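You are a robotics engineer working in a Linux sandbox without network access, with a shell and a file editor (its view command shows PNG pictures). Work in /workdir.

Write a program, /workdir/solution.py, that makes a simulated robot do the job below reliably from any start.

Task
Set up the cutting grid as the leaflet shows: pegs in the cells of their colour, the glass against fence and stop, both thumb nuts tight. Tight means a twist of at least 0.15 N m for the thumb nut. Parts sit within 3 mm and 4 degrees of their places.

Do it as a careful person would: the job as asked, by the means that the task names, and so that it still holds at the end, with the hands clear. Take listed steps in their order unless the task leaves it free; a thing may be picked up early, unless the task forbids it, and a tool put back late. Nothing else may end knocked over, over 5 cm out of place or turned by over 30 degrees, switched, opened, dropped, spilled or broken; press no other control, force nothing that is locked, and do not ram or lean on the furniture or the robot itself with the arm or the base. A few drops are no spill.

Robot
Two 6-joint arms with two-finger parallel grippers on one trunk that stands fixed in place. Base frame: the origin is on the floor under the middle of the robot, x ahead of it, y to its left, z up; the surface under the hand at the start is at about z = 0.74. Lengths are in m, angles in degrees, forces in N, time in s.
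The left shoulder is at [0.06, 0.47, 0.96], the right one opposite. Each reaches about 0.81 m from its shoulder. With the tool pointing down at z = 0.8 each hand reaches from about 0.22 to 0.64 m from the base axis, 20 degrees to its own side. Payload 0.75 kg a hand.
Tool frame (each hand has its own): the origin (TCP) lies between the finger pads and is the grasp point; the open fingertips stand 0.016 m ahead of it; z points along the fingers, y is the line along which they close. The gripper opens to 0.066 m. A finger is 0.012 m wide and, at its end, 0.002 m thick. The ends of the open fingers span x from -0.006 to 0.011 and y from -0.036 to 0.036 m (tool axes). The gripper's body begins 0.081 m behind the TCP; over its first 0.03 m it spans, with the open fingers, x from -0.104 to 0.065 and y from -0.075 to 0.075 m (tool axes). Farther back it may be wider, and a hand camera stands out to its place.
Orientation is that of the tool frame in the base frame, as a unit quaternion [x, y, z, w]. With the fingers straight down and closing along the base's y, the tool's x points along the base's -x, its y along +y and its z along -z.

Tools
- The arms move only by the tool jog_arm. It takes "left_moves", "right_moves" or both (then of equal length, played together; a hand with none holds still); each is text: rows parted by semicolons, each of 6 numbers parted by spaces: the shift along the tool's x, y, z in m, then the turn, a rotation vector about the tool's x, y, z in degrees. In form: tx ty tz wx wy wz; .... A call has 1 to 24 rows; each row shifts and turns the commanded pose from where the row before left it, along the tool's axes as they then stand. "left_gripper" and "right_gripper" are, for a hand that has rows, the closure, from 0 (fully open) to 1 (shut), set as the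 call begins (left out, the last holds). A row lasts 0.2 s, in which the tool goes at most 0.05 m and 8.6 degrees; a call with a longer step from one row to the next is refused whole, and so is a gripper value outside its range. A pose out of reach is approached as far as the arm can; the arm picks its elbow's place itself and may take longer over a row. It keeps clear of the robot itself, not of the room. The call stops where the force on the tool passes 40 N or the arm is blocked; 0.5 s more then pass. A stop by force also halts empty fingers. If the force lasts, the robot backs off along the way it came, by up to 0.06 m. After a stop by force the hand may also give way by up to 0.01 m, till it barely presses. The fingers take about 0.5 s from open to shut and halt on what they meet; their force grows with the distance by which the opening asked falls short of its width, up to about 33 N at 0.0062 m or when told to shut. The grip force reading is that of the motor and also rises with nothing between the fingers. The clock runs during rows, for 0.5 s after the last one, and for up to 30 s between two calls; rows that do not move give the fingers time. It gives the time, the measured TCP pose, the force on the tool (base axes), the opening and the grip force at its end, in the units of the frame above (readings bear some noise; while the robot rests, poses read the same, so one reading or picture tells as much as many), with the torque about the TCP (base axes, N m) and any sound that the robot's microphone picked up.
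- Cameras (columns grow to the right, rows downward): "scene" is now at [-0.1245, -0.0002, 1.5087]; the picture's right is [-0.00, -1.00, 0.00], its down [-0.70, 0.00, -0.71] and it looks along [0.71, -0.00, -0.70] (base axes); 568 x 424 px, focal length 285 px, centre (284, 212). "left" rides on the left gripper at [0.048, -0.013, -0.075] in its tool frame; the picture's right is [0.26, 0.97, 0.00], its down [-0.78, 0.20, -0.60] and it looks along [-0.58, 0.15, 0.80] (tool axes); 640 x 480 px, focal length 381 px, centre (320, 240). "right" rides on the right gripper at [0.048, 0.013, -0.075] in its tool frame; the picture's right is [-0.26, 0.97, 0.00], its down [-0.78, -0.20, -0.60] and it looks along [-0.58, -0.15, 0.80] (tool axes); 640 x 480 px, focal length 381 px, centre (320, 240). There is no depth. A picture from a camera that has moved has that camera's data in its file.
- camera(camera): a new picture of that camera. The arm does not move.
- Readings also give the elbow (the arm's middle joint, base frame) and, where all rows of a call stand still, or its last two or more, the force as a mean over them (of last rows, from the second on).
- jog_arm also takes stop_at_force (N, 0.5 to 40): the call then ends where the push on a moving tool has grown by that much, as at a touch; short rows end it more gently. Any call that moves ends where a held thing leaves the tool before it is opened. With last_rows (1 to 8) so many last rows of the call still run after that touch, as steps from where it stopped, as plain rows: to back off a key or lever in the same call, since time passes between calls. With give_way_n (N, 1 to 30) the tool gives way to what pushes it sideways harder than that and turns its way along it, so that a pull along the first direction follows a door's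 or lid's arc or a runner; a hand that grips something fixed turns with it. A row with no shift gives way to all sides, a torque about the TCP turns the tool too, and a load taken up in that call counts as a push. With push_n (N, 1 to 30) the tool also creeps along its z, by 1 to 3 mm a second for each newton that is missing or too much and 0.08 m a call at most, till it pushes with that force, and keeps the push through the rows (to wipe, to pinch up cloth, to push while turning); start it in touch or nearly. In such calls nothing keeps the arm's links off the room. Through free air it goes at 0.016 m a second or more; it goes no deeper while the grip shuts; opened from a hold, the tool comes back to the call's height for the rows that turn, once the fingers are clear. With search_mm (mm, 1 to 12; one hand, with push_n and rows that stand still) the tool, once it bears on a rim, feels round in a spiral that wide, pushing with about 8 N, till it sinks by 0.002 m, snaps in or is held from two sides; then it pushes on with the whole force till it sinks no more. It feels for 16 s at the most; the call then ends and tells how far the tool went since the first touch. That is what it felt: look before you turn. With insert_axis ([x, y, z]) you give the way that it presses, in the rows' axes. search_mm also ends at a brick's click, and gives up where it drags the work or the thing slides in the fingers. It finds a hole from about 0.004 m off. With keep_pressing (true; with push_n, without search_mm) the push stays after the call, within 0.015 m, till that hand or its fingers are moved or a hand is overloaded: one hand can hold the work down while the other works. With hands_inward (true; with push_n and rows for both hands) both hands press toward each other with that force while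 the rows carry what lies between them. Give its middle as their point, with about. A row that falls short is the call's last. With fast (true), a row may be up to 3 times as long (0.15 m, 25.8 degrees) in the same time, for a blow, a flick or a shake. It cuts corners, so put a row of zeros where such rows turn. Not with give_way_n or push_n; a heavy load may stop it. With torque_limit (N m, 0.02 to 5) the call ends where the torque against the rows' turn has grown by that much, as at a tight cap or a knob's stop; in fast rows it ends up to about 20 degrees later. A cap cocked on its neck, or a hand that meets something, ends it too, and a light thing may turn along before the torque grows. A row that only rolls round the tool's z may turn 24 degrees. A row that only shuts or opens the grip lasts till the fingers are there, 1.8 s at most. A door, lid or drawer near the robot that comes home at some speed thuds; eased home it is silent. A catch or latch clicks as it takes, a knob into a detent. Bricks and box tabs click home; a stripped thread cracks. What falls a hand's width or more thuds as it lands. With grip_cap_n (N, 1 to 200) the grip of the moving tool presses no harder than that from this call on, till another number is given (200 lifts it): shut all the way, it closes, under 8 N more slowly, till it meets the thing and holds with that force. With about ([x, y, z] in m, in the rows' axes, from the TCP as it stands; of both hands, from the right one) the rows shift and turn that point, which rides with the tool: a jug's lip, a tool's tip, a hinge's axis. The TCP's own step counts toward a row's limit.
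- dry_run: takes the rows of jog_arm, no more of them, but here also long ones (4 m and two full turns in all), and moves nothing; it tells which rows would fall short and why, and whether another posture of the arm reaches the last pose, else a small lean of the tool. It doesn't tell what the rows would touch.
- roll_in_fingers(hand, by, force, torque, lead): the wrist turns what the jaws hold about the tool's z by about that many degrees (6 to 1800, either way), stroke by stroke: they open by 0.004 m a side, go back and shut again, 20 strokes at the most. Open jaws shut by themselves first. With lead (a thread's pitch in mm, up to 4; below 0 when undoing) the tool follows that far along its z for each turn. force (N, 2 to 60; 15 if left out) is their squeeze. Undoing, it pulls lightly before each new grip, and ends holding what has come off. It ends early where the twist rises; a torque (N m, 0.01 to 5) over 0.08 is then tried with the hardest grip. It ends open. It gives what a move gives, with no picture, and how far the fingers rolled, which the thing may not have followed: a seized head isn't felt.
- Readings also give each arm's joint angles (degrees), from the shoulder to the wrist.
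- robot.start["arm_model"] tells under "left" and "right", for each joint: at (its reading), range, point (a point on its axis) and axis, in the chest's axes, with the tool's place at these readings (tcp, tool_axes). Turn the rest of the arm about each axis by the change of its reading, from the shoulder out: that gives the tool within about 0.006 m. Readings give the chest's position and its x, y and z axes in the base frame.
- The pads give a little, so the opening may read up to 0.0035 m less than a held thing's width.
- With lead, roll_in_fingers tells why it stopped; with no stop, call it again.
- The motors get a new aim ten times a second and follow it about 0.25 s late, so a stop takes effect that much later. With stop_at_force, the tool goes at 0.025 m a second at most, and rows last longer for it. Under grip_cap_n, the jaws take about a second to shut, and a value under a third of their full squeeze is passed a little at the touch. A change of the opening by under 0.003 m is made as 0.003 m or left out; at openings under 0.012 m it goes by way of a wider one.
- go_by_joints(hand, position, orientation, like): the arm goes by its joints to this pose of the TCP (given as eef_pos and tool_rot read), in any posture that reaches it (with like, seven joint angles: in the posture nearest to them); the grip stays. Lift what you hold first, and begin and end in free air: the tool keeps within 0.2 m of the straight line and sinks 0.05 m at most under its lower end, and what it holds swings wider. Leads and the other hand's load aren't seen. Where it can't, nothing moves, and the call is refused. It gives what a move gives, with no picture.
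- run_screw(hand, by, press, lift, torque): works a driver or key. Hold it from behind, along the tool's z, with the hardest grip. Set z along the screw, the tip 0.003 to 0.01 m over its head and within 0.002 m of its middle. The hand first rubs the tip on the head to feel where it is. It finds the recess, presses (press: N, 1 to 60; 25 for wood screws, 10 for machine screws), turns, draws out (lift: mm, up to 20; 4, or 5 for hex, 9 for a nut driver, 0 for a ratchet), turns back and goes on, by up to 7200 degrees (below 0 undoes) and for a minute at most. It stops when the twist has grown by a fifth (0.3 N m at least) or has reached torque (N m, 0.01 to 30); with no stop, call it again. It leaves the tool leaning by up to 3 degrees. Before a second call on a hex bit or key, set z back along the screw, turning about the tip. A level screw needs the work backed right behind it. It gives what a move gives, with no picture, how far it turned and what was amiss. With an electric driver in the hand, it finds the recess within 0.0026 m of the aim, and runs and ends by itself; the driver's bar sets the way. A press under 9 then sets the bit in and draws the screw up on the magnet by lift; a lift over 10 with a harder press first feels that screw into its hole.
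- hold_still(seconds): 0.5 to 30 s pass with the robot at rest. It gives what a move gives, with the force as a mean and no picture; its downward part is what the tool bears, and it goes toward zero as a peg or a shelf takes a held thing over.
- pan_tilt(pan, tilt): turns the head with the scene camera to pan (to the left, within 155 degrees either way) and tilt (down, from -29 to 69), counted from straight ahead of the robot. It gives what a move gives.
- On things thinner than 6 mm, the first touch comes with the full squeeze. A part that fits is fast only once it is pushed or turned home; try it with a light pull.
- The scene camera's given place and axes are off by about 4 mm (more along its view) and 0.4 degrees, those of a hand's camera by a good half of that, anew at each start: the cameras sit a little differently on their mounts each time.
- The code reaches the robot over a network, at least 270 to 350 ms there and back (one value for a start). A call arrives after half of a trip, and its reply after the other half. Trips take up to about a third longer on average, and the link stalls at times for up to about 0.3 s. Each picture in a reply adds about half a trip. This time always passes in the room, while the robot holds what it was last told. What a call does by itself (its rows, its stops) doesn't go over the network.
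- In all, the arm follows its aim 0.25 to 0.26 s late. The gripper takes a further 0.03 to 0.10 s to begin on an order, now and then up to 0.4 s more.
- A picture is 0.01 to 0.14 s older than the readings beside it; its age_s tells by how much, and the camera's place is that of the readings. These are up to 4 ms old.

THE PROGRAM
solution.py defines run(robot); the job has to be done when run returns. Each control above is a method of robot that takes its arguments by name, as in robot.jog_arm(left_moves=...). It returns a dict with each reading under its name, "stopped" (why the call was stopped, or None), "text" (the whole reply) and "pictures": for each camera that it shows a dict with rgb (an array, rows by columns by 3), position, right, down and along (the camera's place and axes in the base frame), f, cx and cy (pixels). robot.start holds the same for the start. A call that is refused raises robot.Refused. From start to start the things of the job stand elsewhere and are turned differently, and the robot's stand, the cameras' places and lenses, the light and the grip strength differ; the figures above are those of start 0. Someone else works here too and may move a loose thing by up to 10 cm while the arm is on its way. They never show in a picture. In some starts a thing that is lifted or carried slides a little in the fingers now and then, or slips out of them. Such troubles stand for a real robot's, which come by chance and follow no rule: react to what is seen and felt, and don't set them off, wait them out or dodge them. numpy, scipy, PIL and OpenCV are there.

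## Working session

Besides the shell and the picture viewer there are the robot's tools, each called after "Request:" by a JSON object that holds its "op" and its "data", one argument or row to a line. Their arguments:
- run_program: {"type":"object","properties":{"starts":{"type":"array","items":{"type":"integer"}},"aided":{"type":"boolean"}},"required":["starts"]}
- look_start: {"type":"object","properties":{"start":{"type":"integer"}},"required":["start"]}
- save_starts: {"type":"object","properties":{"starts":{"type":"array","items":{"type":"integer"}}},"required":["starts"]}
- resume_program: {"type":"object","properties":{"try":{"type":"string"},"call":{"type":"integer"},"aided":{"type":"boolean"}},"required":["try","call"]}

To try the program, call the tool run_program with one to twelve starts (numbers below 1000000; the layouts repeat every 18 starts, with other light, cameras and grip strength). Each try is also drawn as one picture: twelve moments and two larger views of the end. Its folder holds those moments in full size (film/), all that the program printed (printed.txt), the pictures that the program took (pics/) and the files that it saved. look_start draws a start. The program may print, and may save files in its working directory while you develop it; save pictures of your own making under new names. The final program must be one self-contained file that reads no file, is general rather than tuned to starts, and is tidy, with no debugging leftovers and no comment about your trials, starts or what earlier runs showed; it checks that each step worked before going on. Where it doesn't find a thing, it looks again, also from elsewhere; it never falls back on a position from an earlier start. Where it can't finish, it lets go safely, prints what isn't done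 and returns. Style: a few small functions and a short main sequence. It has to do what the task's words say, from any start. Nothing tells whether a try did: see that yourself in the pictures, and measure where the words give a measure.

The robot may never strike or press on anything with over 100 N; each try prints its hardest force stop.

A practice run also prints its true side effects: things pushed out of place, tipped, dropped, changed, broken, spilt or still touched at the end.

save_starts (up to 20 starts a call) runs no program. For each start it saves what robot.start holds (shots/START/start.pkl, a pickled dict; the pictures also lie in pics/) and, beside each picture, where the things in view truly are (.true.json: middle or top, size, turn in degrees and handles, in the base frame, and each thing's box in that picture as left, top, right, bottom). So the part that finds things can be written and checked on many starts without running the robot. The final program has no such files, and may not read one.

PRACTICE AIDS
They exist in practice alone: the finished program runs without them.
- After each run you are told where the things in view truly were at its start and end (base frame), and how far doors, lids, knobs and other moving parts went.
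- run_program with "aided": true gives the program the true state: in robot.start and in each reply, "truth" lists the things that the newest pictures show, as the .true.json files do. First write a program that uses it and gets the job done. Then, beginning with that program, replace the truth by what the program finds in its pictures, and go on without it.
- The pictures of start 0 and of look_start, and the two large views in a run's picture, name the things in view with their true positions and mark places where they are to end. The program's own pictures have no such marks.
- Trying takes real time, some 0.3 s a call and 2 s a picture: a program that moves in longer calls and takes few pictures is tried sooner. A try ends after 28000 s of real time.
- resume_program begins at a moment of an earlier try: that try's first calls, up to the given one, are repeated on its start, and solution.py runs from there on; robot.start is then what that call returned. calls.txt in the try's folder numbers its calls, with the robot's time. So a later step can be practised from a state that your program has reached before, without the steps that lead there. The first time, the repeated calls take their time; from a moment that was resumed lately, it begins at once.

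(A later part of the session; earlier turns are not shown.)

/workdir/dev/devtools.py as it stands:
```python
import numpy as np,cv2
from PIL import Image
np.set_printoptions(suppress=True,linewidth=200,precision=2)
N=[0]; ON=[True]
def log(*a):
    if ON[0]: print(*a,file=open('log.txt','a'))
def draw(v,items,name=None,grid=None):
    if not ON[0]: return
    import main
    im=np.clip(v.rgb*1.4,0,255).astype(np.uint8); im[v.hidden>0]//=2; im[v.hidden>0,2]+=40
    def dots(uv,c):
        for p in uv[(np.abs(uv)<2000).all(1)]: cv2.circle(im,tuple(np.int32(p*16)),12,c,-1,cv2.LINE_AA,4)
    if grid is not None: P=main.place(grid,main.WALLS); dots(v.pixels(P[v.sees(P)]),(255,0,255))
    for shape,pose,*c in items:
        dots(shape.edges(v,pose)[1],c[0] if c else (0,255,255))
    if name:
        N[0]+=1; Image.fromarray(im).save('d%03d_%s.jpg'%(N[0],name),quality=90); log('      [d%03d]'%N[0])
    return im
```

```bash
cd /workdir/dev; cat src/a_base.py src/b_arm.py src/c_view.py
```

```text
"""Set up the glass cutting grid as its leaflet shows.

Both arms first calibrate themselves on the grid's lattice. Each part is then found by
the scene camera, measured by a hand camera, measured again in the fingers and steered
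onto its place. Poses are 4x4 matrices; lengths are in m and angles in radians.
"""
import itertools

import cv2
import numpy as np
from scipy.ndimage import map_coordinates
from scipy.optimize import least_squares
from scipy.spatial.transform import Rotation

MM, DEG = 0.001, np.pi / 180
UP = np.array([0.0, 0.0, 1.0])
TABLE = 0.74
from devtools import log, draw  #DEV


class Trouble(Exception):
    """A step did not work out; the scene has to be looked at again."""


# ---------------------------------------------------------------- geometry

def frame(position=(0, 0, 0), rotation=np.eye(3)):
    pose = np.eye(4)
    pose[:3, :3], pose[:3, 3] = rotation, position
    return pose


def spin(axis, angle):
    """Rotation matrix about axis 0, 1 or 2."""
    c, s, i, j = np.cos(angle), np.sin(angle), (axis + 1) % 3, (axis + 2) % 3
    matrix = np.eye(3)
    matrix[i, i], matrix[i, j], matrix[j, i], matrix[j, j] = c, -s, s, c
    return matrix


def flat(x, y, z, yaw=0.0):
    return frame((x, y, z), spin(2, yaw))


def nudge(step):
    """Pose from a shift and a rotation vector."""
    return frame(step[:3], cv2.Rodrigues(np.array(step[3:], float))[0])


def inverse(pose):
    return frame(-pose[:3, :3].T @ pose[:3, 3], pose[:3, :3].T)


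def gap(a, b):
    """Shift and rotation vector that lead from pose b to pose a, in base axes."""
    return np.r_[a[:3, 3] - b[:3, 3], Rotation.from_matrix(a[:3, :3] @ b[:3, :3].T).as_rotvec()]


def place(pose, points):
    return np.asarray(points) @ pose[:3, :3].T + pose[:3, 3]


def shifted(pose, shift):
    return frame(pose[:3, 3] + shift, pose[:3, :3])


def yaw_of(pose):
    return np.arctan2(pose[1, 0], pose[0, 0])


def wrap(angle, period=2 * np.pi):
    return (angle + period / 2) % period - period / 2


def norm(vector):
    return np.linalg.norm(vector, axis=-1)


def pointing(heading, pitch=0.0):
    """Tool orientation: camera facing the heading, fingers leaning that way by pitch."""
    return spin(2, heading) @ spin(1, np.pi - pitch)


def corners(low, high):
    return np.array(list(itertools.product(*zip(low, high))), float)


# ---------------------------------------------------------------- arms

TIP = 0.016                                              # fingertips ahead of the TCP
HEEL, TOE = 0.009, -0.005                                 # their two corners along the tool's x
OPEN = 0.066
LENS = np.array([47.7, -12.5, -75.0]) * MM               # the left hand's camera in its tool frame
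PLAY = np.array([[-0.12, -2.0, -0.6, -0.1, -0.12, -0.15],   # command minus joint angle at
                 [0.12, -0.1, 0.0, 0.1, 0.12, 0.15]]) * DEG   # which a joint moves down / up
SLACK = np.array([0.03, 0.04, 0.05, 0.1, 0.1, 0.15]) * DEG   # errors not worth a correction


class Arm:
    """One arm: kinematics, calibration and moves that make up for joint friction."""

    def __init__(self, robot, side):
        self.robot, self.side = robot, side
        self.sign = 1 if side == "left" else -1
        model = robot.start["arm_model"][side]
        points = np.array(model["point"] + [model["tcp"]])[[1, 3, 5, 7]]
        self.shoulder = points[0] + robot.start["chest position"]
        self.links = norm(np.diff(points, axis=0))
        self.offsets, self.mount = np.zeros(6), np.eye(4)
        picture = robot.start["pictures"][side]
        self.read(robot.start)
        tool, camera = self.forward(self.q), camera_pose(picture)
        self.lens = frame(LENS * [1, self.sign, 1], tool[:3, :3].T @ camera[:3, :3])
        self.bias = gap(camera, tool @ self.lens)[:3]
        self.white = white_level(picture)
        self.aim, self.play = self.q.copy(), PLAY.copy()

    def forward(self, q):
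        upper = spin(2, q[0]) @ spin(1, q[1])
        fore = upper @ spin(1, q[2])
        hand = fore @ spin(2, q[3]) @ spin(1, q[4]) @ spin(2, q[5])
        return frame(self.shoulder + self.links @ [upper[:, 2], fore[:, 2], hand[:, 2]], hand)

    def joints(self, pose):
        upper, fore, hand = self.links
        x, y, z = wrist = pose[:3, 3] - hand * pose[:3, 2] - self.shoulder
        elbow = np.arccos(np.clip((wrist @ wrist - upper**2 - fore**2) / (2 * upper * fore), -1, 1))
        lift = np.arctan2(np.hypot(x, y), z) - np.arctan2(fore * np.sin(elbow), upper + fore * np.cos(elbow))
        waist = np.arctan2(y, x)
        r = (spin(2, waist) @ spin(1, lift + elbow)).T @ pose[:3, :3]
        return np.array([waist, lift, elbow, np.arctan2(r[1, 2], r[0, 2]),
                         np.arccos(np.clip(r[2, 2], -1, 1)), np.arctan2(r[2, 1], -r[2, 0])])

    def ease(self, pose):
        """Angle by which the tightest joint stays inside its useful range."""
        q = self.joints(pose)
        return min(q[2] - 22 * DEG, 140 * DEG - q[2], 75 * DEG - abs(q[3]),
                   q[4] - 22 * DEG, 115 * DEG - q[4], 160 * DEG - abs(q[5]))

    def bearing(self, point):
        return np.arctan2(point[1] - self.shoulder[1], point[0] - self.shoulder[0])

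    @property
    def pose(self):
        return self.forward(self.q + self.offsets)

    def read(self, reply):
        rotation = Rotation.from_quat(reply[self.side + "_tool_rot"]).as_matrix()
        self.q = self.joints(frame(reply[self.side + "_eef_pos"], rotation))
        self.force = np.array(reply[self.side + "_wrist_force"])
        self.width = reply[self.side + "_width"]
        self.twist = reply[self.side + "_ft_torque"][2]

    def jog(self, path, **options):
        """Command these joint vectors, one row each. False if the arm was stopped."""
        poses = [self.forward(q) for q in [self.aim, *path]]
        steps = [gap(inverse(a) @ b, np.eye(4)) for a, b in zip(poses, poses[1:])]
        rows = [" ".join(f"{v:.6f}" for v in (*s[:3], *s[3:] / DEG)) for s in steps]
        for first in range(0, len(rows), 24):
            reply = self.robot.jog_arm(**{self.side + "_moves": ";".join(rows[first:first + 24])}, **options)
            self.read(reply)
            print(self.side, len(rows), 'aim', (np.array(path[-1]) / DEG).round(2), 'lag', ((path[-1] - self.q) / DEG).round(2), (self.pose[:3, 3] / MM).round(1), self.force, self.twist, self.width, options, reply['stopped'], reply['text'][reply['text'].index('head pan'):].split('\n')[1:], file=open('jog.txt', 'a'))  #DEV
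            if reply["stopped"] or "out of reach" in reply["text"]:
                self.aim = self.q.copy()
                return False
        self.aim = np.array(path[-1])
        return True

    def line(self, first, last, step):
        """Joint vectors that take the TCP straight from first to last, within the arm's reach."""
        begin, end = self.forward(first)[:3, 3], self.forward(last)[:3, 3]
        turn = np.abs(last - first)
        angle = min(turn.sum(), turn[[0, 3, 5]].sum() + abs((last - first)[[1, 2, 4]].sum()) + turn[4])
        count = int(max(norm(end - begin) / step, angle / (7.5 * DEG))) + 1
        path = []
        for share in np.arange(1, count) / count:
            pose = self.forward(first + share * (last - first))
            pose[:3, 3] = begin + share * (end - begin)
            wrist = pose[:3, 3] - self.links[2] * pose[:3, 2] - self.shoulder
            excess = max(norm(wrist) - 0.99 * self.links[:2].sum(), 0)
            path.append(self.joints(shifted(pose, -excess * wrist * [1, 1, 0] / norm(wrist[:2]))))
        return path + [last]

    def move(self, pose, step=0.035, **options):
        """One straight move, each joint commanded as far ahead as its friction needs."""
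        before, goal = self.q, self.joints(pose) - self.offsets
        way, lag = goal - before, self.aim - before
        low, high = self.play + np.outer([0.12, -0.12], self.play[1] - self.play[0])
        lead = np.where(way > 0, np.maximum(high, lag), np.minimum(low, lag))
        lead = np.where(np.abs(way) > 1.5 * DEG, np.where(way > 0, self.play[1], self.play[0]), lead)
        first, aim = (np.where(np.abs(way) > SLACK, q + lead, self.aim) for q in (before, goal))
        if not self.jog(self.line(self.aim, first, 0.03) + self.line(first, aim, step) + [aim] * 2, **options):
            return False
        for j in (1, 2):
            if abs(way[j]) > 1.5 * DEG and abs(self.q[j] - goal[j]) < 1.2 * DEG:
                self.play[int(way[j] > 0), j] += 0.7 * (goal[j] - self.q[j])
        return True

    def slopes(self):
        """Change of the fingertips' x, y, z and yaw with each joint."""
        tips = [self.forward(self.q + 1e-4 * row) @ frame((0, 0, TIP)) for row in np.eye(7, 6)]
        return np.array([gap(tip, tips[6])[[0, 1, 2, 5]] for tip in tips[:6]]).T / 1e-4

    def trim(self, pose):
        """A small step down or aside that spares the sticky waist and elbow: the wrist makes up."""
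        miss, slopes = gap(pose @ frame((0, 0, TIP)), self.pose @ frame((0, 0, TIP)))[[0, 1, 2, 5]], self.slopes()
        step = np.zeros(6)
        step[[1, 3, 4, 5]] = np.linalg.solve(slopes[:, [1, 3, 4, 5]], miss)
        if step[1] < 0:
            step[1], step[3:] = 0, np.linalg.solve(slopes[[0, 1, 3], 3:], miss[[0, 1, 3]])
        aim = self.aim + step
        return self.jog(self.line(self.aim, aim, 0.003) + [aim] * 2)

    def circle(self, first, last, twist):
        """Wrist spiral between these radii, with some twisting to and fro."""
        count, centre, wrist = 21, self.aim, np.linalg.inv(self.slopes()[[0, 1, 3], 3:])
        angles = np.arange(count) * 2 * np.pi / 7
        steps = np.c_[np.linspace(first, last, count)[:, None] * np.c_[np.cos(angles), np.sin(angles)],
                      twist * np.sin(angles * 1.4)]
        self.jog([centre + np.r_[0, 0, 0, wrist @ step] for step in steps] + [centre] * 2)

    def reset(self, pose):
        """Go to a pose by an absolute order, so that the command is known exactly again."""
        self.aim = self.joints(pose) - self.offsets
        order = self.forward(self.aim)
        self.read(self.robot.go_by_joints(hand=self.side, position=order[:3, 3].tolist(),
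                                          orientation=Rotation.from_matrix(order[:3, :3]).as_quat().tolist()))

    def go(self, pose, within=0.004, tries=6, **options):
        """Move through free air and correct until the TCP is that close."""
        for _ in range(tries):
            if not self.move(pose, **options):
                raise Trouble(f"the {self.side} arm was stopped on its way")
            miss = gap(pose, self.pose)
            if norm(miss[:3]) < within and norm(miss[3:]) < max(within * 6, 0.3 * DEG):
                break

    def grip(self, width, rows=4, **options):
        closure = float(np.clip(1 - width / OPEN, 0, 1))
        self.jog([self.aim] * rows, **{self.side + "_gripper": closure}, **options)

    def roll(self, angle, step=22 * DEG, wait=0, **options):
        """Turn the last joint alone to this angle. False if the twist stopped it."""
        angles = np.linspace(self.aim[5], angle, int(abs(angle - self.aim[5]) / step) + 2)[1:]
        return self.jog([self.aim] * wait + [np.r_[self.aim[:5], a] for a in angles], **options)

    def look(self):
        picture = self.robot.camera(camera=self.side)["pictures"][self.side]
        q = self.joints(shifted(camera_pose(picture), -self.bias) @ inverse(self.lens))
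        self.q, tool = q, self.forward(q + self.offsets)
        return View(picture, tool @ self.lens @ self.mount, self.white, tool, self.width)


# ---------------------------------------------------------------- pictures

PALETTE = {"table": (-0.27, -0.18), "grey": (0, 0), "wood": (0.28, -0.36), "red": (0.9, -0.09),
           "yellow": (0.15, -0.9), "blue": (-0.37, 0.54), "teal": (-1.0, 0)}   # log R/G and log B/G
FINGER = np.r_[corners((-6, 0, 16), (11, 6, 16)), corners((-15, 0, -70), (25, 36, -36))] * MM


def camera_pose(picture):
    axes = np.c_[picture["right"], picture["down"], picture["along"]]
    return frame(picture["position"], Rotation.from_matrix(axes).as_matrix())


def white_level(picture):
    """Log colour that a grey as bright as the green table has in this camera."""
    level = np.log(cv2.GaussianBlur(np.float32(picture["rgb"]), (0, 0), 1) + 8).reshape(-1, 3)
    green = (level[:, 1] - level[:, [0, 2]].max(1) > 0.08) & (level[:, 1] > 4)
    return np.median(level[green], 0) - np.insert(PALETTE["table"], 1, 0)


class View:
    """A picture with the pose of its camera and a mask of what the fingers hide."""

    def __init__(self, picture, camera, white, tool=None, width=0):
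        self.rgb = cv2.GaussianBlur(np.float32(picture["rgb"]), (0, 0), 0.7 if tool is not None else 0.4)
        self.focal, self.centre = picture["f"], np.array([picture["cx"], picture["cy"]]) - 0.5
        self.camera, self.tool = camera, tool
        level = np.float32(np.log(self.rgb + 8) - white)
        self.light, tint = level.mean(2), level[..., ::2] - level[..., 1:2]
        self.unlike = {name: norm(tint - np.float32(value)) for name, value in PALETTE.items()}
        self.hidden = np.zeros(self.light.shape, np.uint8)
        if tool is not None:
            fingers = [place(tool, (FINGER + [0, width / 2, 0]) * [1, side, 1]) for side in (1, -1)]
            near = cv2.dilate(self.cover(fingers), np.ones((25, 25)))
            dull = self.like("grey") + self.like("table") + self.like("wood") > 0.5
            dark = cv2.morphologyEx(np.uint8(dull & (self.light < -0.4)), cv2.MORPH_CLOSE, np.ones((3, 3)))
            self.hidden = cv2.dilate(cv2.morphologyEx(dark, cv2.MORPH_OPEN, np.ones((7, 7))) & near, np.ones((7, 7)))

    def like(self, colour):
        """Map from 0 to 1 of how surely each pixel has this colour."""
        rival = np.min([far for name, far in self.unlike.items() if name != colour], 0)
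        return np.clip(0.5 + 4 * (rival - self.unlike[colour]), 0, 1)

    def pixels(self, points):
        local = place(inverse(self.camera), points)
        return self.focal * local[..., :2] / np.maximum(local[..., 2:], 0.002) + self.centre

    def ground(self, uv, height):
        """Points at this height that these pixels show."""
        rays = np.c_[(uv - self.centre) / self.focal, np.ones(len(uv))] @ self.camera[:3, :3].T
        return self.camera[:3, 3] + rays * (height - self.camera[2, 3]) / np.minimum(rays[:, 2:], -1e-3)

    def cover(self, solids):
        """Mask of the pixels that these convex solids cover."""
        mask = np.zeros(self.light.shape, np.uint8)
        for points in solids:
            cv2.fillConvexPoly(mask, cv2.convexHull(np.int32(self.pixels(points) * 16)), 1, shift=4)
        return mask

    def sample(self, image, points):
        return pick(image, self.pixels(points))

    def clear(self, uv):
        inside = (uv > 3).all(-1) & (uv < np.array(self.hidden.shape[::-1]) - 4).all(-1)
        return inside & (pick(self.hidden, uv, 0) == 0)

    def sees(self, points):
        return self.clear(self.pixels(points))

    def rates(self, pose, points, directions):
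        """Picture normals of edges of a model, and their pixel shift per nudge of its pose."""
        local = place(inverse(self.camera) @ pose, points)
        rotation = (inverse(self.camera) @ pose)[:3, :3]
        plane = np.cross(local, directions @ rotation.T)
        plane /= np.maximum(norm(plane[:, :2]), 1e-9)[:, None]
        pull = self.focal / local[:, 2:] * plane @ rotation
        return plane[:, :2], np.c_[pull, np.cross(points, pull)]


def pick(image, uv, order=1):
    if image.ndim == 3:
        return np.stack([pick(image[..., k], uv, order) for k in range(image.shape[2])], -1)
    return map_coordinates(image, [uv[..., 1], uv[..., 0]], order=order, mode="nearest")


def peak(response, offsets):
    """Place and height of the maximum in each row, between the samples."""
    k = np.clip(response.argmax(1), 1, len(offsets) - 2)
    left, top, right = (response[np.arange(len(k)), k + d] for d in (-1, 0, 1))
    between = np.clip((left - right) / np.minimum(2 * (left - 2 * top + right), -1e-9), -1, 1)
    return offsets[k] + between * (offsets[1] - offsets[0]), top * (top >= np.maximum(left, right))


def robust_step(rates, shifts, weights, scale, stiffness, home):
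    """Nudge that explains most of the pixel shifts, held by springs toward the nudge home."""
    step = np.zeros(6)
    for width in (1, 1, 0.6, 0.4, 0.4):
        w = weights / (1 + ((shifts - rates @ step) / np.maximum(scale * width, 0.5))**2)**2
        step = np.linalg.solve(rates.T @ (rates * w[:, None]) + np.diag(stiffness),
                               rates.T @ (w * shifts) + stiffness * home)
    return step
```

```bash
cd /workdir/dev; cat src/d_grid.py src/e_parts.py src/f_cal.py
```

```text
# ---------------------------------------------------------------- the grid

PITCH, WALL, COLUMNS, ROWS = 0.018, 0.002, 16, 12
DECK = TABLE + 0.016                                     # the grid's frame lies on its top
GRID_HALF = np.array([COLUMNS, ROWS]) * PITCH / 2 + WALL / 2
MARKED = {"red": [(1, 3), (5, 3)], "yellow": [(1, 5), (1, 6)], "blue": [(7, 1), (8, 1), (7, 10), (8, 10)]}


def cell(i, j):
    return np.stack(np.broadcast_arrays((i - (COLUMNS - 1) / 2) * PITCH, (j - (ROWS - 1) / 2) * PITCH, 0.0), -1)


def wall_points():
    """Points on the middle of the walls' tops, with the direction of their wall."""
    rows = [(*cell(i + a, j + b), *direction)
            for along in (-0.22, 0, 0.22)
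            for a, b, direction in ((-0.5, along, (0, 1, 0)), (along, -0.5, (1, 0, 0)))
            for i in range(COLUMNS + direction[1]) for j in range(ROWS + direction[0])]
    return np.array(rows)[:, :3], np.array(rows)[:, 3:]


WALLS, WALL_WAYS = wall_points()


def snap_to_walls(view, pose, chosen, reach, guess, stiffness):
    """One fitting step of the chosen wall points to bright bands in the picture."""
    points, ways = WALLS[chosen], WALL_WAYS[chosen]
    across = np.cross(ways, UP)
    rates = view.rates(pose, points, ways)[1]
    scale = np.sum(rates[:, :3] * across, 1)
    offsets, blur = np.linspace(-reach, reach, 25), np.maximum(0.4 * MM, 1 / np.abs(scale))[:, None]

    def level(shift):
        return view.sample(view.light, place(pose, points[:, None] + across[:, None] * (offsets + shift)[..., None]))

    rise, fall = (np.maximum(level(s * (WALL / 2 - blur)) - level(s * (WALL / 2 + blur)), 0) for s in (-1, 1))
    shifts, strength = peak(np.sqrt(rise * fall), offsets)
    step = robust_step(rates, shifts * scale, strength > 0.12, np.abs(scale) * reach / 2,
                       stiffness, gap(inverse(pose) @ guess, np.eye(4)))
    return pose @ nudge(step), (strength > 0.12) & (np.abs(shifts * scale - rates @ step) < 0.8)


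def match_cells(view, pose, clear, most):
    """Shift the lattice by whole cells so that its outline and colours fit; also the misfit."""
    margin = 3
    i, j = np.mgrid[-margin:COLUMNS + margin, -margin:ROWS + margin]
    points = place(pose, cell(i, j))
    seen = clear(points)
    found = {colour: view.sample(view.like(colour), points) > 0.4 for colour in (*MARKED, "table")}

    def misfit(shift, doubt):
        a, b = i - shift[0], j - shift[1]
        within = (a >= 0) & (a < COLUMNS) & (b >= 0) & (b < ROWS)
        wrong = sum(4 * ((a == m) & (b == n) & ~found[colour]) for colour in MARKED for m, n in MARKED[colour])
        return np.sum(seen * (wrong + np.where(found["table"], within, doubt * ~within))) + doubt * norm(shift)

    shift = min(itertools.product(range(-most, most + 1), repeat=2), key=lambda s: misfit(s, 0.3))
    return pose @ flat(shift[0] * PITCH, shift[1] * PITCH, 0), misfit(shift, 0)


def fit_grid(view, guess, solids=(), near=False):
    """The grid's pose from the lattice that these solids leave in sight; None if it doesn't fit."""
    covered = cv2.dilate(view.cover(solids), np.ones((9, 9)))

    def clear(points):
        return view.sees(points) & (pick(covered, view.pixels(points), 0) == 0)

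    seen = clear(place(guess, WALLS))
    if seen.sum() < 40:
        return None
    uv = view.pixels(place(guess, WALLS[seen]))
    seed = WALLS[seen][norm(uv - np.median(uv, 0)).argmin()]
    distance = norm(WALLS - seed)
    patch = WALLS[seen & (distance < 0.05)]
    span = np.arange(-9, 9, 1.5) * MM
    tried = [guess @ flat(*seed + [x, y, 0], turn * DEG) @ frame(-seed)
             for x in span for y in span for turn in ((-2, 0, 2) if near else (-6, -3, 0, 3, 6))]
    pose = tried[view.sample(view.light, np.array([place(t, patch) for t in tried])).mean(1).argmax()]
    springs = np.array([1e4, 1e4, 1e6, 4e4, 4e4, 4e3] if near else [1e4] * 3 + [4e3] * 3)
    for radius, reach in ((45, 4), (60, 4), (80, 4), (110, 4), (150, 4), (400, 3), (400, 2)):
        chosen = clear(place(pose, WALLS)) & (distance < radius * MM)
        pose, good = snap_to_walls(view, pose, chosen, reach * MM, guess, springs)
    pose, misfit = match_cells(view, pose, clear, 0 if near else 3)
    for reach in (2, 1.2, 1):
        pose, good = snap_to_walls(view, pose, clear(place(pose, WALLS)), reach * MM, pose, springs / 100)
    log('   grid fit', good.sum(), len(good), 'misfit', round(misfit, 1), (gap(pose, guess) / ([MM] * 3 + [DEG] * 3)).round(1))  #DEV
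    return pose if good.sum() > 30 and good.mean() > 0.6 and misfit < 7 else None


# ---------------------------------------------------------------- the parts

def box(length, width, low, high, x=0):
    return np.array([(1, 1), (-1, 1), (-1, -1), (1, -1)]) * [length / 2, width / 2] + [x, 0], low, high


def disc(diameter, low, high, x=0):
    angles = (np.arange(12) + 0.5) * 30 * DEG
    return np.c_[np.cos(angles), np.sin(angles)] * diameter / 2 + [x, 0], low, high


class Shape:
    """Upright prisms in mm, the origin under their middle: their edges, and what else they hide."""

    def __init__(self, colour, prisms, holes=(), extras=(), rounding=0.8):
        self.colour, self.rounding = colour, rounding * MM
        self.solids = [np.array([(*p, z) for p in ring for z in (low, high)]) * MM
                       for ring, low, high in (*prisms, *extras)]
        self.size = np.ptp(np.concatenate(self.solids), axis=0)
        rows = []
        for k, (ring, low, high) in enumerate([*prisms, *((ring[::-1], low, high) for ring, low, high in holes)]):
            ring = np.c_[ring, np.zeros(len(ring))]
            sides = np.cross(np.roll(ring, -1, 0) - ring, UP)
            sides /= norm(sides)[:, None]
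            for a, b, side, before in zip(ring, np.roll(ring, -1, 0), sides, np.roll(sides, 1, 0)):
                for p, q, other in ((a + high * UP, b + high * UP, UP), (a + low * UP, b + low * UP, -UP),
                                    (a + low * UP, a + high * UP, before)):
                    count = int(norm(q - p) / 1.5 + 0.5)
                    rows += [(*(p + (q - p) * (n + 0.5) / count) * MM, *side, *other, high - low < 1, k >= len(prisms))
                             for n in range(count)]
        rows = np.array(rows)
        self.points, self.faces = rows[:, :3], rows[:, 3:9].reshape(-1, 2, 3)
        self.flat, self.hole = rows[:, 9] > 0, rows[:, 10] > 0

    def edges(self, view, pose):
        """The outline: model points, their pixels, normals pointing off the part, and rates.

        Edges of faces that are seen nearly edge-on are left out: such faces mirror the room.
        """
        sight = place(inverse(pose), view.camera[:3, 3]) - self.points
        facing = np.einsum("nkd,nd->nk", self.faces, sight) / norm(sight)[:, None]
        normals, rates = view.rates(pose, self.points, np.cross(self.faces[:, 0], self.faces[:, 1]))
        outward = np.sign(np.sum(rates[:, :3] * self.faces[np.arange(len(facing)), facing.argmin(1)], 1))[:, None]
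        normals, rates, uv = normals * outward, rates * outward, view.pixels(place(pose, self.points))
        covered = pick(view.cover([place(pose, solid) for solid in self.solids]), uv + 2.5 * normals, 0) > 0
        rim = (facing.max(1) > GRAZING) & ((facing.min(1) < 0) | self.flat) & (self.hole | ~covered)
        keep = rim & (sight @ pose[:3, :3].T @ view.camera[:3, 2] < -0.02)
        inset = self.rounding * (np.abs(facing).sum(1) / np.maximum(norm(facing), 1e-6) - 1) * norm(rates[:, :3])
        return self.points[keep], (uv - normals * inset[:, None])[keep], normals[keep], rates[keep]


GRAZING = 0.25
PEG = 15.2
SHAPES = {
    "stop": Shape("yellow", [box(40, 18, 10, 26), box(PEG, PEG, 1, 10, -9), box(PEG, PEG, 1, 10, 9)]),
    "fence": Shape("red", [box(100, 18, 10, 24), box(PEG, PEG, 1, 10, -36), box(PEG, PEG, 1, 10, 36)]),
    "foot": Shape("blue", [box(40, 22, 10, 22), box(PEG, PEG, 1, 10, -9), box(PEG, PEG, 1, 10, 9)], extras=[disc(6, 22, 35)]),
    "glass": Shape("teal", [box(170, 50, 0, 3)], rounding=0),
    "bar": Shape("grey", [box(194, 24, 13.9, 14)], holes=[disc(7, 13.9, 14, -81), disc(7, 13.9, 14, 81)], rounding=0),
    "nut": Shape("grey", [disc(28, 4, 16)], holes=[disc(6.5, 15.9, 16)]),
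}


def search(view, shape, poses, shifts, margin=2 * MM):
    """Of these poses, each with these shifts, the one whose outline best parts colour from ground."""
    like = view.like(shape.colour)
    best, found = -1, poses[0]
    for pose in poses:
        points, _, normals, rates = shape.edges(view, pose)
        chosen = slice(None, None, max(len(points) // 60, 1))
        uv = view.pixels(place(pose, points[chosen]) + shifts[:, None])
        across = normals[chosen] * np.maximum(margin * norm(rates[chosen, :3]), 1)[:, None]
        seen = view.clear(uv)
        contrast = pick(like, uv - across) - pick(like, uv + across)
        scores = np.sum(contrast * seen, 1) / np.maximum(seen.sum(1), 0.5 * len(across) + 1)
        if scores.max() > best:
            best, found = scores.max(), shifted(pose, shifts[scores.argmax()])
    return found, best


def find_edges(view, colour, uv, normals, reach):
    """For each pixel: how far along its normal the colour ends, and whether it does so there."""
    like, offsets, ahead = view.like(colour), np.arange(-reach, reach + 0.1, 0.5), normals[:, None]
    uv = uv[:, None] + ahead * offsets[:, None]
    inner, outer = pick(view.rgb, uv - ahead), pick(view.rgb, uv + ahead)
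    strength = (norm(inner - outer) / (norm(inner + outer) + 60) * pick(like, uv - 3 * ahead)
                * (1 - 0.8 * pick(like, uv + 3 * ahead)))
    shifts, strength = peak(strength, offsets)
    return shifts, strength > 0.012


def refine(view, shape, guess, slack):
    """Fit the outline, each freedom held within about its slack; also the share that fits."""
    pose = guess
    for reach in (10, 10, 7, 5, 3, 3, 2, 2):
        _, uv, normals, rates = shape.edges(view, pose)
        shifts, found = find_edges(view, shape.colour, uv, normals, reach)
        found &= view.clear(uv + normals * shifts[:, None])
        step = robust_step(rates, shifts, found, reach / 1.5, 100 / np.square(slack), gap(inverse(pose) @ guess, np.eye(4)))
        pose = pose @ nudge(step)
    seen = view.clear(uv)
    return pose, np.sum(seen & found & (np.abs(shifts - rates @ step) < 1.2)) / max(seen.sum(), 25)


def find_hole(view, nut):
    """Middle of the dark hole in the top of a nut that is near this pose, and how dark it is."""
    spots = lattice(0.005, 0.0002) + 0.016 * UP
    ring = np.c_[disc(2, 0, 0)[0], np.zeros(12)]
    depth = sum(sign * view.sample(view.light, place(nut, spots[:, None] + radius * MM * ring)).mean(1) / 2
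                for radius, sign in ((2.2, -1), (2.9, -1), (3.6, 1), (4.3, 1)))
    return place(nut, spots[depth.argmax()]), depth.max()


# ---------------------------------------------------------------- calibration

def solve_calibration(arms, shots, grid):
    """Joint offsets, camera mounts and grid pose that explain the shots; also the worst miss."""
    spread = np.r_[np.tile(np.r_[[3 * DEG] * 6, 2 * MM, 2 * MM, 4 * MM, [0.3 * DEG] * 3], 2), 0.02, 0.02, 0.1]

    def misses(x):
        values = x * spread
        for arm, own in zip(arms, values[:24].reshape(2, 12)):
            arm.offsets, arm.mount = own[:6], nudge(own[6:])
        pose = grid @ flat(*values[24:26], 0, values[26])
        errors = [gap(pose @ seen @ inverse(arm.lens @ arm.mount), arm.forward(q + arm.offsets))
                  for arm, q, seen in shots]
        return np.array(errors) / ([0.5 * MM] * 3 + [0.1 * DEG] * 3), pose

    best = least_squares(lambda x: np.r_[misses(x)[0].ravel(), x], np.zeros(27), method="lm").x
    errors, pose = misses(best)
    return pose, np.abs(errors).max()


def viewpoint(arm, target, turn, pitch, height):
    """A reachable tool pose at that height whose camera looks at the target, or near it."""
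    rotation = pointing(arm.bearing(target) + turn, pitch)
    lens = frame(rotation=rotation) @ arm.lens
    depth = (target[2] - height - lens[2, 3]) / lens[2, 2]
    pose = frame(target - depth * lens[:3, 2] - lens[:3, 3], rotation)
    back = (arm.shoulder - pose[:3, 3]) * [1, 1, 0]
    for _ in range(30):
        if arm.joints(pose)[2] > 35 * DEG:
            break
        pose = shifted(pose, 0.01 * back / norm(back))
    return pose


def park_pose(arm):
    return frame((0.27, arm.sign * 0.56, 1.0), pointing(0))


def calibrate(arms, grid):
    """Look at the grid from many postures with each arm."""
    shots = []
    for arm in arms:
        for turn, pitch, height in ((0, 0, 0.95), (-35, -15, 0.93), (-70, 0, 0.88), (-30, 20, 0.86), (0, 0, 0.85),
                                    (0, 25, 0.86), (35, 15, 0.86), (70, -5, 0.88), (20, -20, 0.88)):
            arm.go(viewpoint(arm, grid[:3, 3], arm.sign * turn * DEG, pitch * DEG, height), within=1)
            view = arm.look()
            pose = fit_grid(view, grid)
            if pose is not None:
                shots.append((arm, arm.q, inverse(pose) @ view.camera))
                grid, worst = solve_calibration(arms, shots, grid)
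                log('  cal', arm.side, round(worst, 1), (arm.offsets / DEG).round(2), (gap(arm.mount, np.eye(4)) / ([MM] * 3 + [DEG] * 3)).round(2), grid[:2, 3].round(4), round(yaw_of(grid) / DEG, 2))  #DEV
        arm.go(park_pose(arm), within=1)
    import pickle; pickle.dump(([(a.side, q, s) for a, q, s in shots], grid), open('shots.pkl', 'wb'))  #DEV
    return grid
```

```bash
cd /workdir/dev; cat src/g_hand.py src/h_drag.py src/i_fit.py
```

```text
# ---------------------------------------------------------------- handling parts

TRAVEL = TABLE + 0.10                                    # TCP height between places
TIPS = {"stop": 13.5 * MM, "fence": 13 * MM, "foot": 12.5 * MM, "glass": -0.7 * MM, "bar": 5 * MM, "nut": 5.5 * MM}
FLATS = 0.0262                                           # a nut gripped off its flats reads narrower
UNITS = np.array([MM] * 3 + [DEG] * 3)


def lattice(radius, step):
    span = np.arange(-radius, radius + step / 2, step)
    return np.array([(x, y, 0) for x in span for y in span])


def locate(view, kind, guess, radius, turn):
    """Pose of a part that stands upright at the height of the guess and near it."""
    poses = [guess @ flat(0, 0, 0, a * turn) for a in np.linspace(-1, 1, 7)]
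    pose, contrast = search(view, SHAPES[kind], poses, lattice(radius, radius / 10))
    pose, share = refine(view, SHAPES[kind], pose, np.array([30, 30, 0.05, 0.05, 0.05, 300]) * UNITS)
    log('  locate', kind, round(contrast, 2), round(share, 2), gap(pose, guess) / UNITS); draw(view, [(SHAPES[kind], pose)], 'loc_' + kind)  #DEV
    if contrast < 0.3 or share < 0.4:
        raise Trouble(f"the {kind} is not where it was seen")
    return pose


class Held:
    """A part that the fingers have just closed on: they centre it and turn it square."""

    def __init__(self, arm, kind, pose):
        self.arm, self.kind, self.shape, self.width = arm, kind, SHAPES[kind], arm.width
        view = arm.look()
        hold = inverse(view.tool) @ pose
        side = hold[:3, np.abs(hold[1, :2]).argmax()]
        square = np.cross(side * np.sign(side[1]), [0, 1, 0]) * (kind != "nut")
        self.hold = frame((hold[0, 3], 0, hold[2, 3]), nudge(np.r_[0, 0, 0, square])[:3, :3] @ hold[:3, :3])
        self.origin, self.row = view.tool, self.far_end(view, 0, 12)
        log('  gripped', kind, self.width, gap(self.hold, hold) / UNITS, 'row', self.row); draw(view, [(self.shape, self.pose)], 'grip_' + kind)  #DEV

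    @property
    def pose(self):
        return self.arm.pose @ self.hold

    def far_end(self, view, around, reach):
        """Picture rows by which the end that points away from the camera lies beyond its place."""
        _, uv, normals, _ = self.shape.edges(view, view.tool @ self.hold)
        end = normals[:, 1] > 0.75
        shifts, found = find_edges(view, self.shape.colour, uv[end] + [0, around], normals[end], reach)
        shifts = shifts[found] / normals[end][found, 1]
        return around + np.median(shifts) if len(shifts) > 0.4 * end.sum() else np.nan

    def in_place(self, view):
        """Whether the part still sits as gripped. A nut is followed by its hole."""
        if self.kind == "nut":
            hole, depth = find_hole(view, view.tool @ self.hold)
            self.hold[0, 3] = place(inverse(view.tool), hole)[0]
            log('  hole', place(inverse(view.tool), hole) / MM, round(depth, 2))  #DEV
            return depth > 0.2 and abs(self.hold[0, 3]) < 0.004
        log('  in hand', self.kind, self.arm.width, round(self.far_end(view, self.row, 6) - self.row, 2) if self.row == self.row else None)  #DEV
        return np.isnan(self.row) or abs(self.far_end(view, self.row, 6) - self.row) < 4

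    def look(self):
        view = self.arm.look()
        if abs(self.arm.width - self.width) > 0.003 or not self.in_place(view):
            draw(view, [(self.shape, self.pose)], 'slid_' + self.kind)  #DEV
            raise Trouble(f"the {self.kind} has slipped in the fingers")
        return view

    def tool_for(self, pose, height=0.0):
        return shifted(pose, height * UP) @ inverse(self.hold)


def grasp_pose(kind, turn, pitch=0.0, along=0.0, roll=0.0):
    """Tool pose in the part's frame, with the fingertips at their height."""
    lift = max(HEEL * np.sin(pitch), TOE * np.sin(pitch))
    return flat(along, 0, TIPS[kind] + lift) @ frame(rotation=pointing(turn, pitch) @ spin(0, roll)) @ frame((0, 0, -TIP))


def span_of(kind, grasp):
    """Width of the part between the fingers."""
    return SHAPES[kind].size[0 if kind != "nut" and abs(grasp[0, 1]) > 0.7 else 1]


def rise(arm):
    """Up to travel height."""
    if arm.pose[2, 3] < TRAVEL - 0.01:
        arm.move(shifted(arm.pose, (TRAVEL - arm.pose[2, 3]) * UP), step=0.02)


def lower(arm, pose, heights):
    """Settle on a pose from above, in ever finer steps."""
    for height in heights:
        if height > 0.004:
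            arm.move(shifted(pose, height * UP), step=0.008)
        else:
            arm.trim(shifted(pose, height * UP))


def sink(arm, depth):
    """Command the tool straight down."""
    aim = arm.joints(shifted(arm.forward(arm.aim), -depth * UP))
    arm.jog(arm.line(arm.aim, aim, 0.002) + [aim] * 2)


def press(arm, level, force):
    """Sink in small steps until the TCP is at that level or the tool reads that force."""
    for _ in range(12):
        left = arm.pose[2, 3] - level
        if left < 0.3 * MM or arm.force[2] > force:
            return
        sink(arm, np.clip(0.7 * left, MM, 3 * MM))
        log('   press', round((arm.pose[2, 3] - level) / MM, 1), arm.force)  #DEV


def centre_nut(arm):
    """Grip the nut crosswise until two grips in a row have met its flats, which centres it."""
    for _ in range(4):
        on_flats = arm.width > FLATS
        arm.grip(0.036)
        arm.roll(arm.aim[5] - np.sign(arm.aim[5]) * (90 if on_flats else 105) * DEG)
        arm.grip(0, rows=6)
        log('  cross grip', on_flats, arm.width)  #DEV
        if on_flats and arm.width > FLATS:
            return


def pick_up(arm, kind, pose, grasp):
    """Measure the part from ever closer, grip it and lift it."""
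    width = span_of(kind, grasp)
    rise(arm)
    arm.grip(OPEN)
    arm.go(viewpoint(arm, pose[:3, 3], 0, 0, TABLE + 0.14), within=1)
    pose = locate(arm.look(), kind, pose, 0.024, 15 * DEG)
    arm.go(shifted(pose @ grasp, 0.045 * UP), within=0.003)
    pose = locate(arm.look(), kind, pose, 0.005, 2 * DEG)
    arm.grip(width + 0.018)
    for height in (0.02, 0.012, 0.012):
        lower(arm, pose @ grasp, (height, 0.007, 0.003))
        press(arm, (pose @ grasp)[2, 3] + 0.0005, gentle_force(arm))
        log('  at grasp', gap(arm.pose, pose @ grasp) / UNITS, arm.force)  #DEV
        if np.abs(gap(arm.pose, pose @ grasp)[:3] / [2.5, 2.5, 1.5]).max() < MM:
            break
    arm.grip(0, rows=6)
    if kind == "nut":
        centre_nut(arm)
        pose = frame((*(arm.pose @ frame((0, 0, TIP)))[:2, 3], pose[2, 3]), pose[:3, :3])
    if abs(arm.width - width + 0.001) > 0.003:
        raise Trouble(f"the fingers did not get the {kind}")
    held = Held(arm, kind, pose)
    arm.move(shifted(arm.pose, 0.03 * UP), step=0.01)
    held.look()
    return held


def let_go(arm, width):
    """Open the fingers a little and lift them off."""
    arm.grip(min(width + 0.012, OPEN), rows=5)
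    rise(arm)
    arm.grip(OPEN)

# ---------------------------------------------------------------- sliding the grid

def measure_grid(bench, arm, target):
    """Look at a point of the grid from above and update the grid's pose."""
    rise(arm)
    arm.go(viewpoint(arm, place(bench.grid, target), 0, 0, TABLE + 0.14), within=1)
    view = arm.look()
    grid = fit_grid(view, bench.grid, bench.solids())
    draw(view, [], 'grid', grid)  #DEV
    if grid is None:
        raise Trouble("the grid is not where it was seen")
    bench.grid = grid
    return view


def wall_grasp(i, j, turn):
    """Tool pose in the grid's frame, leaning so that a corner of each finger dips in beside this cell."""
    return flat(*cell(i, j), turn) @ frame((-0.003, 0, -0.0045), pointing(0, 25 * DEG)) @ frame((-HEEL, 0, -TIP))


def slide_grid(bench, arm, grasp, shift):
    """Take the grid by two of its walls and slide it over the table."""
    measure_grid(bench, arm, grasp[:3, 3] * [1, 1, 0])
    arm.grip(0.034)
    arm.go(shifted(bench.grid @ grasp, 0.035 * UP))
    grid = fit_grid(arm.look(), bench.grid, bench.solids(), near=True)
    if grid is None:
        raise Trouble("the grid is not where it was seen")
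    lower(arm, grid @ grasp, (0.02, 0.009))
    log('  over cell', gap(arm.pose, grid @ grasp) / UNITS, arm.force)  #DEV
    press(arm, (grid @ grasp)[2, 3], arm.force[2] + 4)
    log('  in cell', gap(arm.pose, grid @ grasp) / UNITS, arm.force)  #DEV
    if gap(arm.pose, grid @ grasp)[2] > 0.002:
        raise Trouble("the fingers did not get into the grid")
    arm.grip(0, rows=6)
    log('  walls', arm.width, gap(arm.pose, grid @ grasp) / UNITS, arm.force); draw(arm.look(), [], 'walls', grid)  #DEV
    if abs(arm.width - PITCH - WALL) > 0.004:
        raise Trouble("the fingers did not get the grid")
    before = arm.pose
    arm.move(shifted(before, shift), step=0.008)
    log('  slid', arm.width, gap(arm.pose, shifted(before, shift)) / UNITS, arm.force)  #DEV
    moved = arm.pose @ inverse(before) @ grid
    bench.grid = flat(*moved[:2, 3], DECK, yaw_of(moved))
    let_go(arm, 0.018)
    measure_grid(bench, arm, np.zeros(3))

# ---------------------------------------------------------------- fitting parts

PLACES = [("stop", flat(-0.117, 0, -0.01, 90 * DEG)), ("fence", flat(-0.081, -0.045, -0.01)),
          ("foot", flat(0, 0.081, -0.01)), ("foot", flat(0, -0.081, -0.01)),
          ("glass", flat(-0.023, -0.011, 0)), ("bar", flat(0, 0, 0.004, 90 * DEG)),
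          ("nut", flat(0, 0.081, 0.018)), ("nut", flat(0, -0.081, 0.018))]
ENTRY = {"stop": 0.01, "fence": 0.01, "foot": 0.01, "glass": 0.0, "bar": 0.013, "nut": 0.007}
TIGHT = 0.19                                             # 0.15 N m and the wrist's own friction


def watch(bench, held, target, near=True):
    """Measure part and grid in one picture; the part's x, y and yaw off its target, in grid axes."""
    view = held.look()
    grid = fit_grid(view, bench.grid, bench.solids() + [place(held.pose, s) for s in held.shape.solids], near)
    if grid is not None:
        bench.grid = grid
    elif not near:
        raise Trouble("the grid is not where it was seen")
    miss = gap(inverse(bench.grid) @ held.pose, target)
    log('  miss', miss / UNITS, held.arm.force); draw(view, [(held.shape, held.pose), (held.shape, bench.grid @ target, (255, 255, 0))], 'watch_' + held.kind, grid)  #DEV
    return miss[[0, 1, 5]]


def approach(bench, held, target):
    """Carry the part to some millimetres above its target."""
    rise(held.arm)
    held.arm.go(held.tool_for(bench.grid @ target, 0.035))
    watch(bench, held, target, near=False)
    lower(held.arm, held.tool_for(bench.grid @ target), (0.018, 0.007))
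    watch(bench, held, target)


def steer(bench, held, target):
    """Bring the part to just above its target."""
    approach(bench, held, target)
    lower(held.arm, held.tool_for(bench.grid @ target), (0.004, 0.003))
    for _ in range(3):
        miss = watch(bench, held, target)
        if norm(miss[:2]) + abs(miss[2]) * held.shape.size[0] / 2 < 0.6 * MM:
            break
        held.arm.trim(held.tool_for(bench.grid @ target, 0.002))


def gentle_force(arm):
    """Force reading at which the hovering tool would press lightly."""
    return np.clip(arm.force[2], 2, 5) + 3.5


def insert(bench, held, target):
    """Lower pegs or holes into their mates, circling as long as they bear on the rim."""
    arm = held.arm
    steer(bench, held, target @ flat(0, 0, ENTRY[held.kind]))
    level, force = held.tool_for(bench.grid @ target)[2, 3], gentle_force(arm)
    for radius in np.array([1, 2, 3, 4, 5, 6]) * MM:
        press(arm, level - 0.002, force)
        if arm.pose[2, 3] < level + 0.002:
            watch(bench, held, target)  #DEV
            return
        arm.circle(radius - MM, radius + MM, radius / 0.25)
        log('   circled', gap(inverse(bench.grid @ target) @ held.pose, np.eye(4)) / UNITS, arm.force)  #DEV
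    raise Trouble(f"the {held.kind} does not go in")


def glass_gap(x, y, yaw):
    """Widest gap at the stop or along the fence, for a glass that far off its place."""
    return max(x, y - 0.085 * yaw, y - 0.008 * yaw)


def lay_glass(bench, held, target):
    """Lower the glass clear of fence and stop, take it against both and set it down."""
    arm = held.arm
    tips = max(-place(inverse(held.hold), [(HEEL, 0, TIP), (TOE, 0, TIP)])[:, 2].min(), 0)
    approach(bench, held, shifted(target, (0.006, 0.006, tips)))
    arm.move(held.tool_for(bench.grid @ shifted(target, (0.001, 0.001, tips + 0.004))), step=0.003)
    for push in (0.5, 1, 1.5, 2, 2):
        if glass_gap(*watch(bench, held, target)) < 0.1 * MM and push > 0.5:
            break
        arm.trim(held.tool_for(bench.grid @ shifted(target, (-push * MM, -push * MM, tips + 0.002))))
    press(arm, held.tool_for(bench.grid @ target, tips + 0.0005)[2, 3], gentle_force(arm) - 1.5)
    watch(bench, held, target)  #DEV


def regrip(arm, angle):
    """Take the nut anew with the wrist turned back to this angle."""
    arm.grip(0.036, rows=3)
    arm.roll(angle)
    arm.grip(0)
    if arm.width < 0.022:
        raise Trouble("the nut got out of the fingers")


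def tighten(arm, angle):
    """Twist on from this wrist angle; whether the nut resists with the torque that is asked for."""
    regrip(arm, angle)
    twists = []
    for _ in range(3):
        arm.roll(arm.aim[5] + 4 * DEG)
        twists.append(arm.twist)
    log('  twists', twists, arm.width, (arm.aim - arm.q)[5] / DEG)  #DEV
    return np.mean(sorted(twists)[1:]) > TIGHT


def screw(bench, held, target):
    """Start the nut on its stud, run it down stroke by stroke and tighten it."""
    arm = held.arm
    steer(bench, held, target @ flat(0, 0, ENTRY["nut"]))
    hover, entry = arm.forward(arm.aim)[2, 3], held.tool_for(bench.grid @ target, ENTRY["nut"])[2, 3]
    force = gentle_force(arm)
    for radius in (1 * MM, 2.5 * MM):
        press(arm, entry - 0.003, force)
        log('  on stud', (arm.pose[2, 3] - entry) / MM, arm.force)  #DEV
        if radius < 2 * MM or arm.pose[2, 3] > entry - 1.2 * MM:
            arm.circle(radius - MM, radius + MM, 0)
        arm.roll(arm.aim[5] + 90 * DEG, step=10 * DEG)
    log('  started', (arm.pose[2, 3] - entry) / MM, arm.force, arm.width)  #DEV
    sink(arm, arm.forward(arm.aim)[2, 3] - hover + 0.005)
    end = arm.aim[5]
    for _ in range(16):
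        regrip(arm, end - 240 * DEG)
        ran = arm.roll(end, step=10.1 * DEG, torque_limit=0.13)
        log('  stroke', ran, round((arm.q[5] - end) / DEG + 240), gap(held.pose, bench.grid @ target)[:3] / MM, arm.width, arm.twist)  #DEV
        if not ran:
            angle = arm.q[5] - 40 * DEG
            if [tighten(arm, angle) for _ in range(3)].count(True) >= 2:
                return
    raise Trouble("the nut does not get tight")
```

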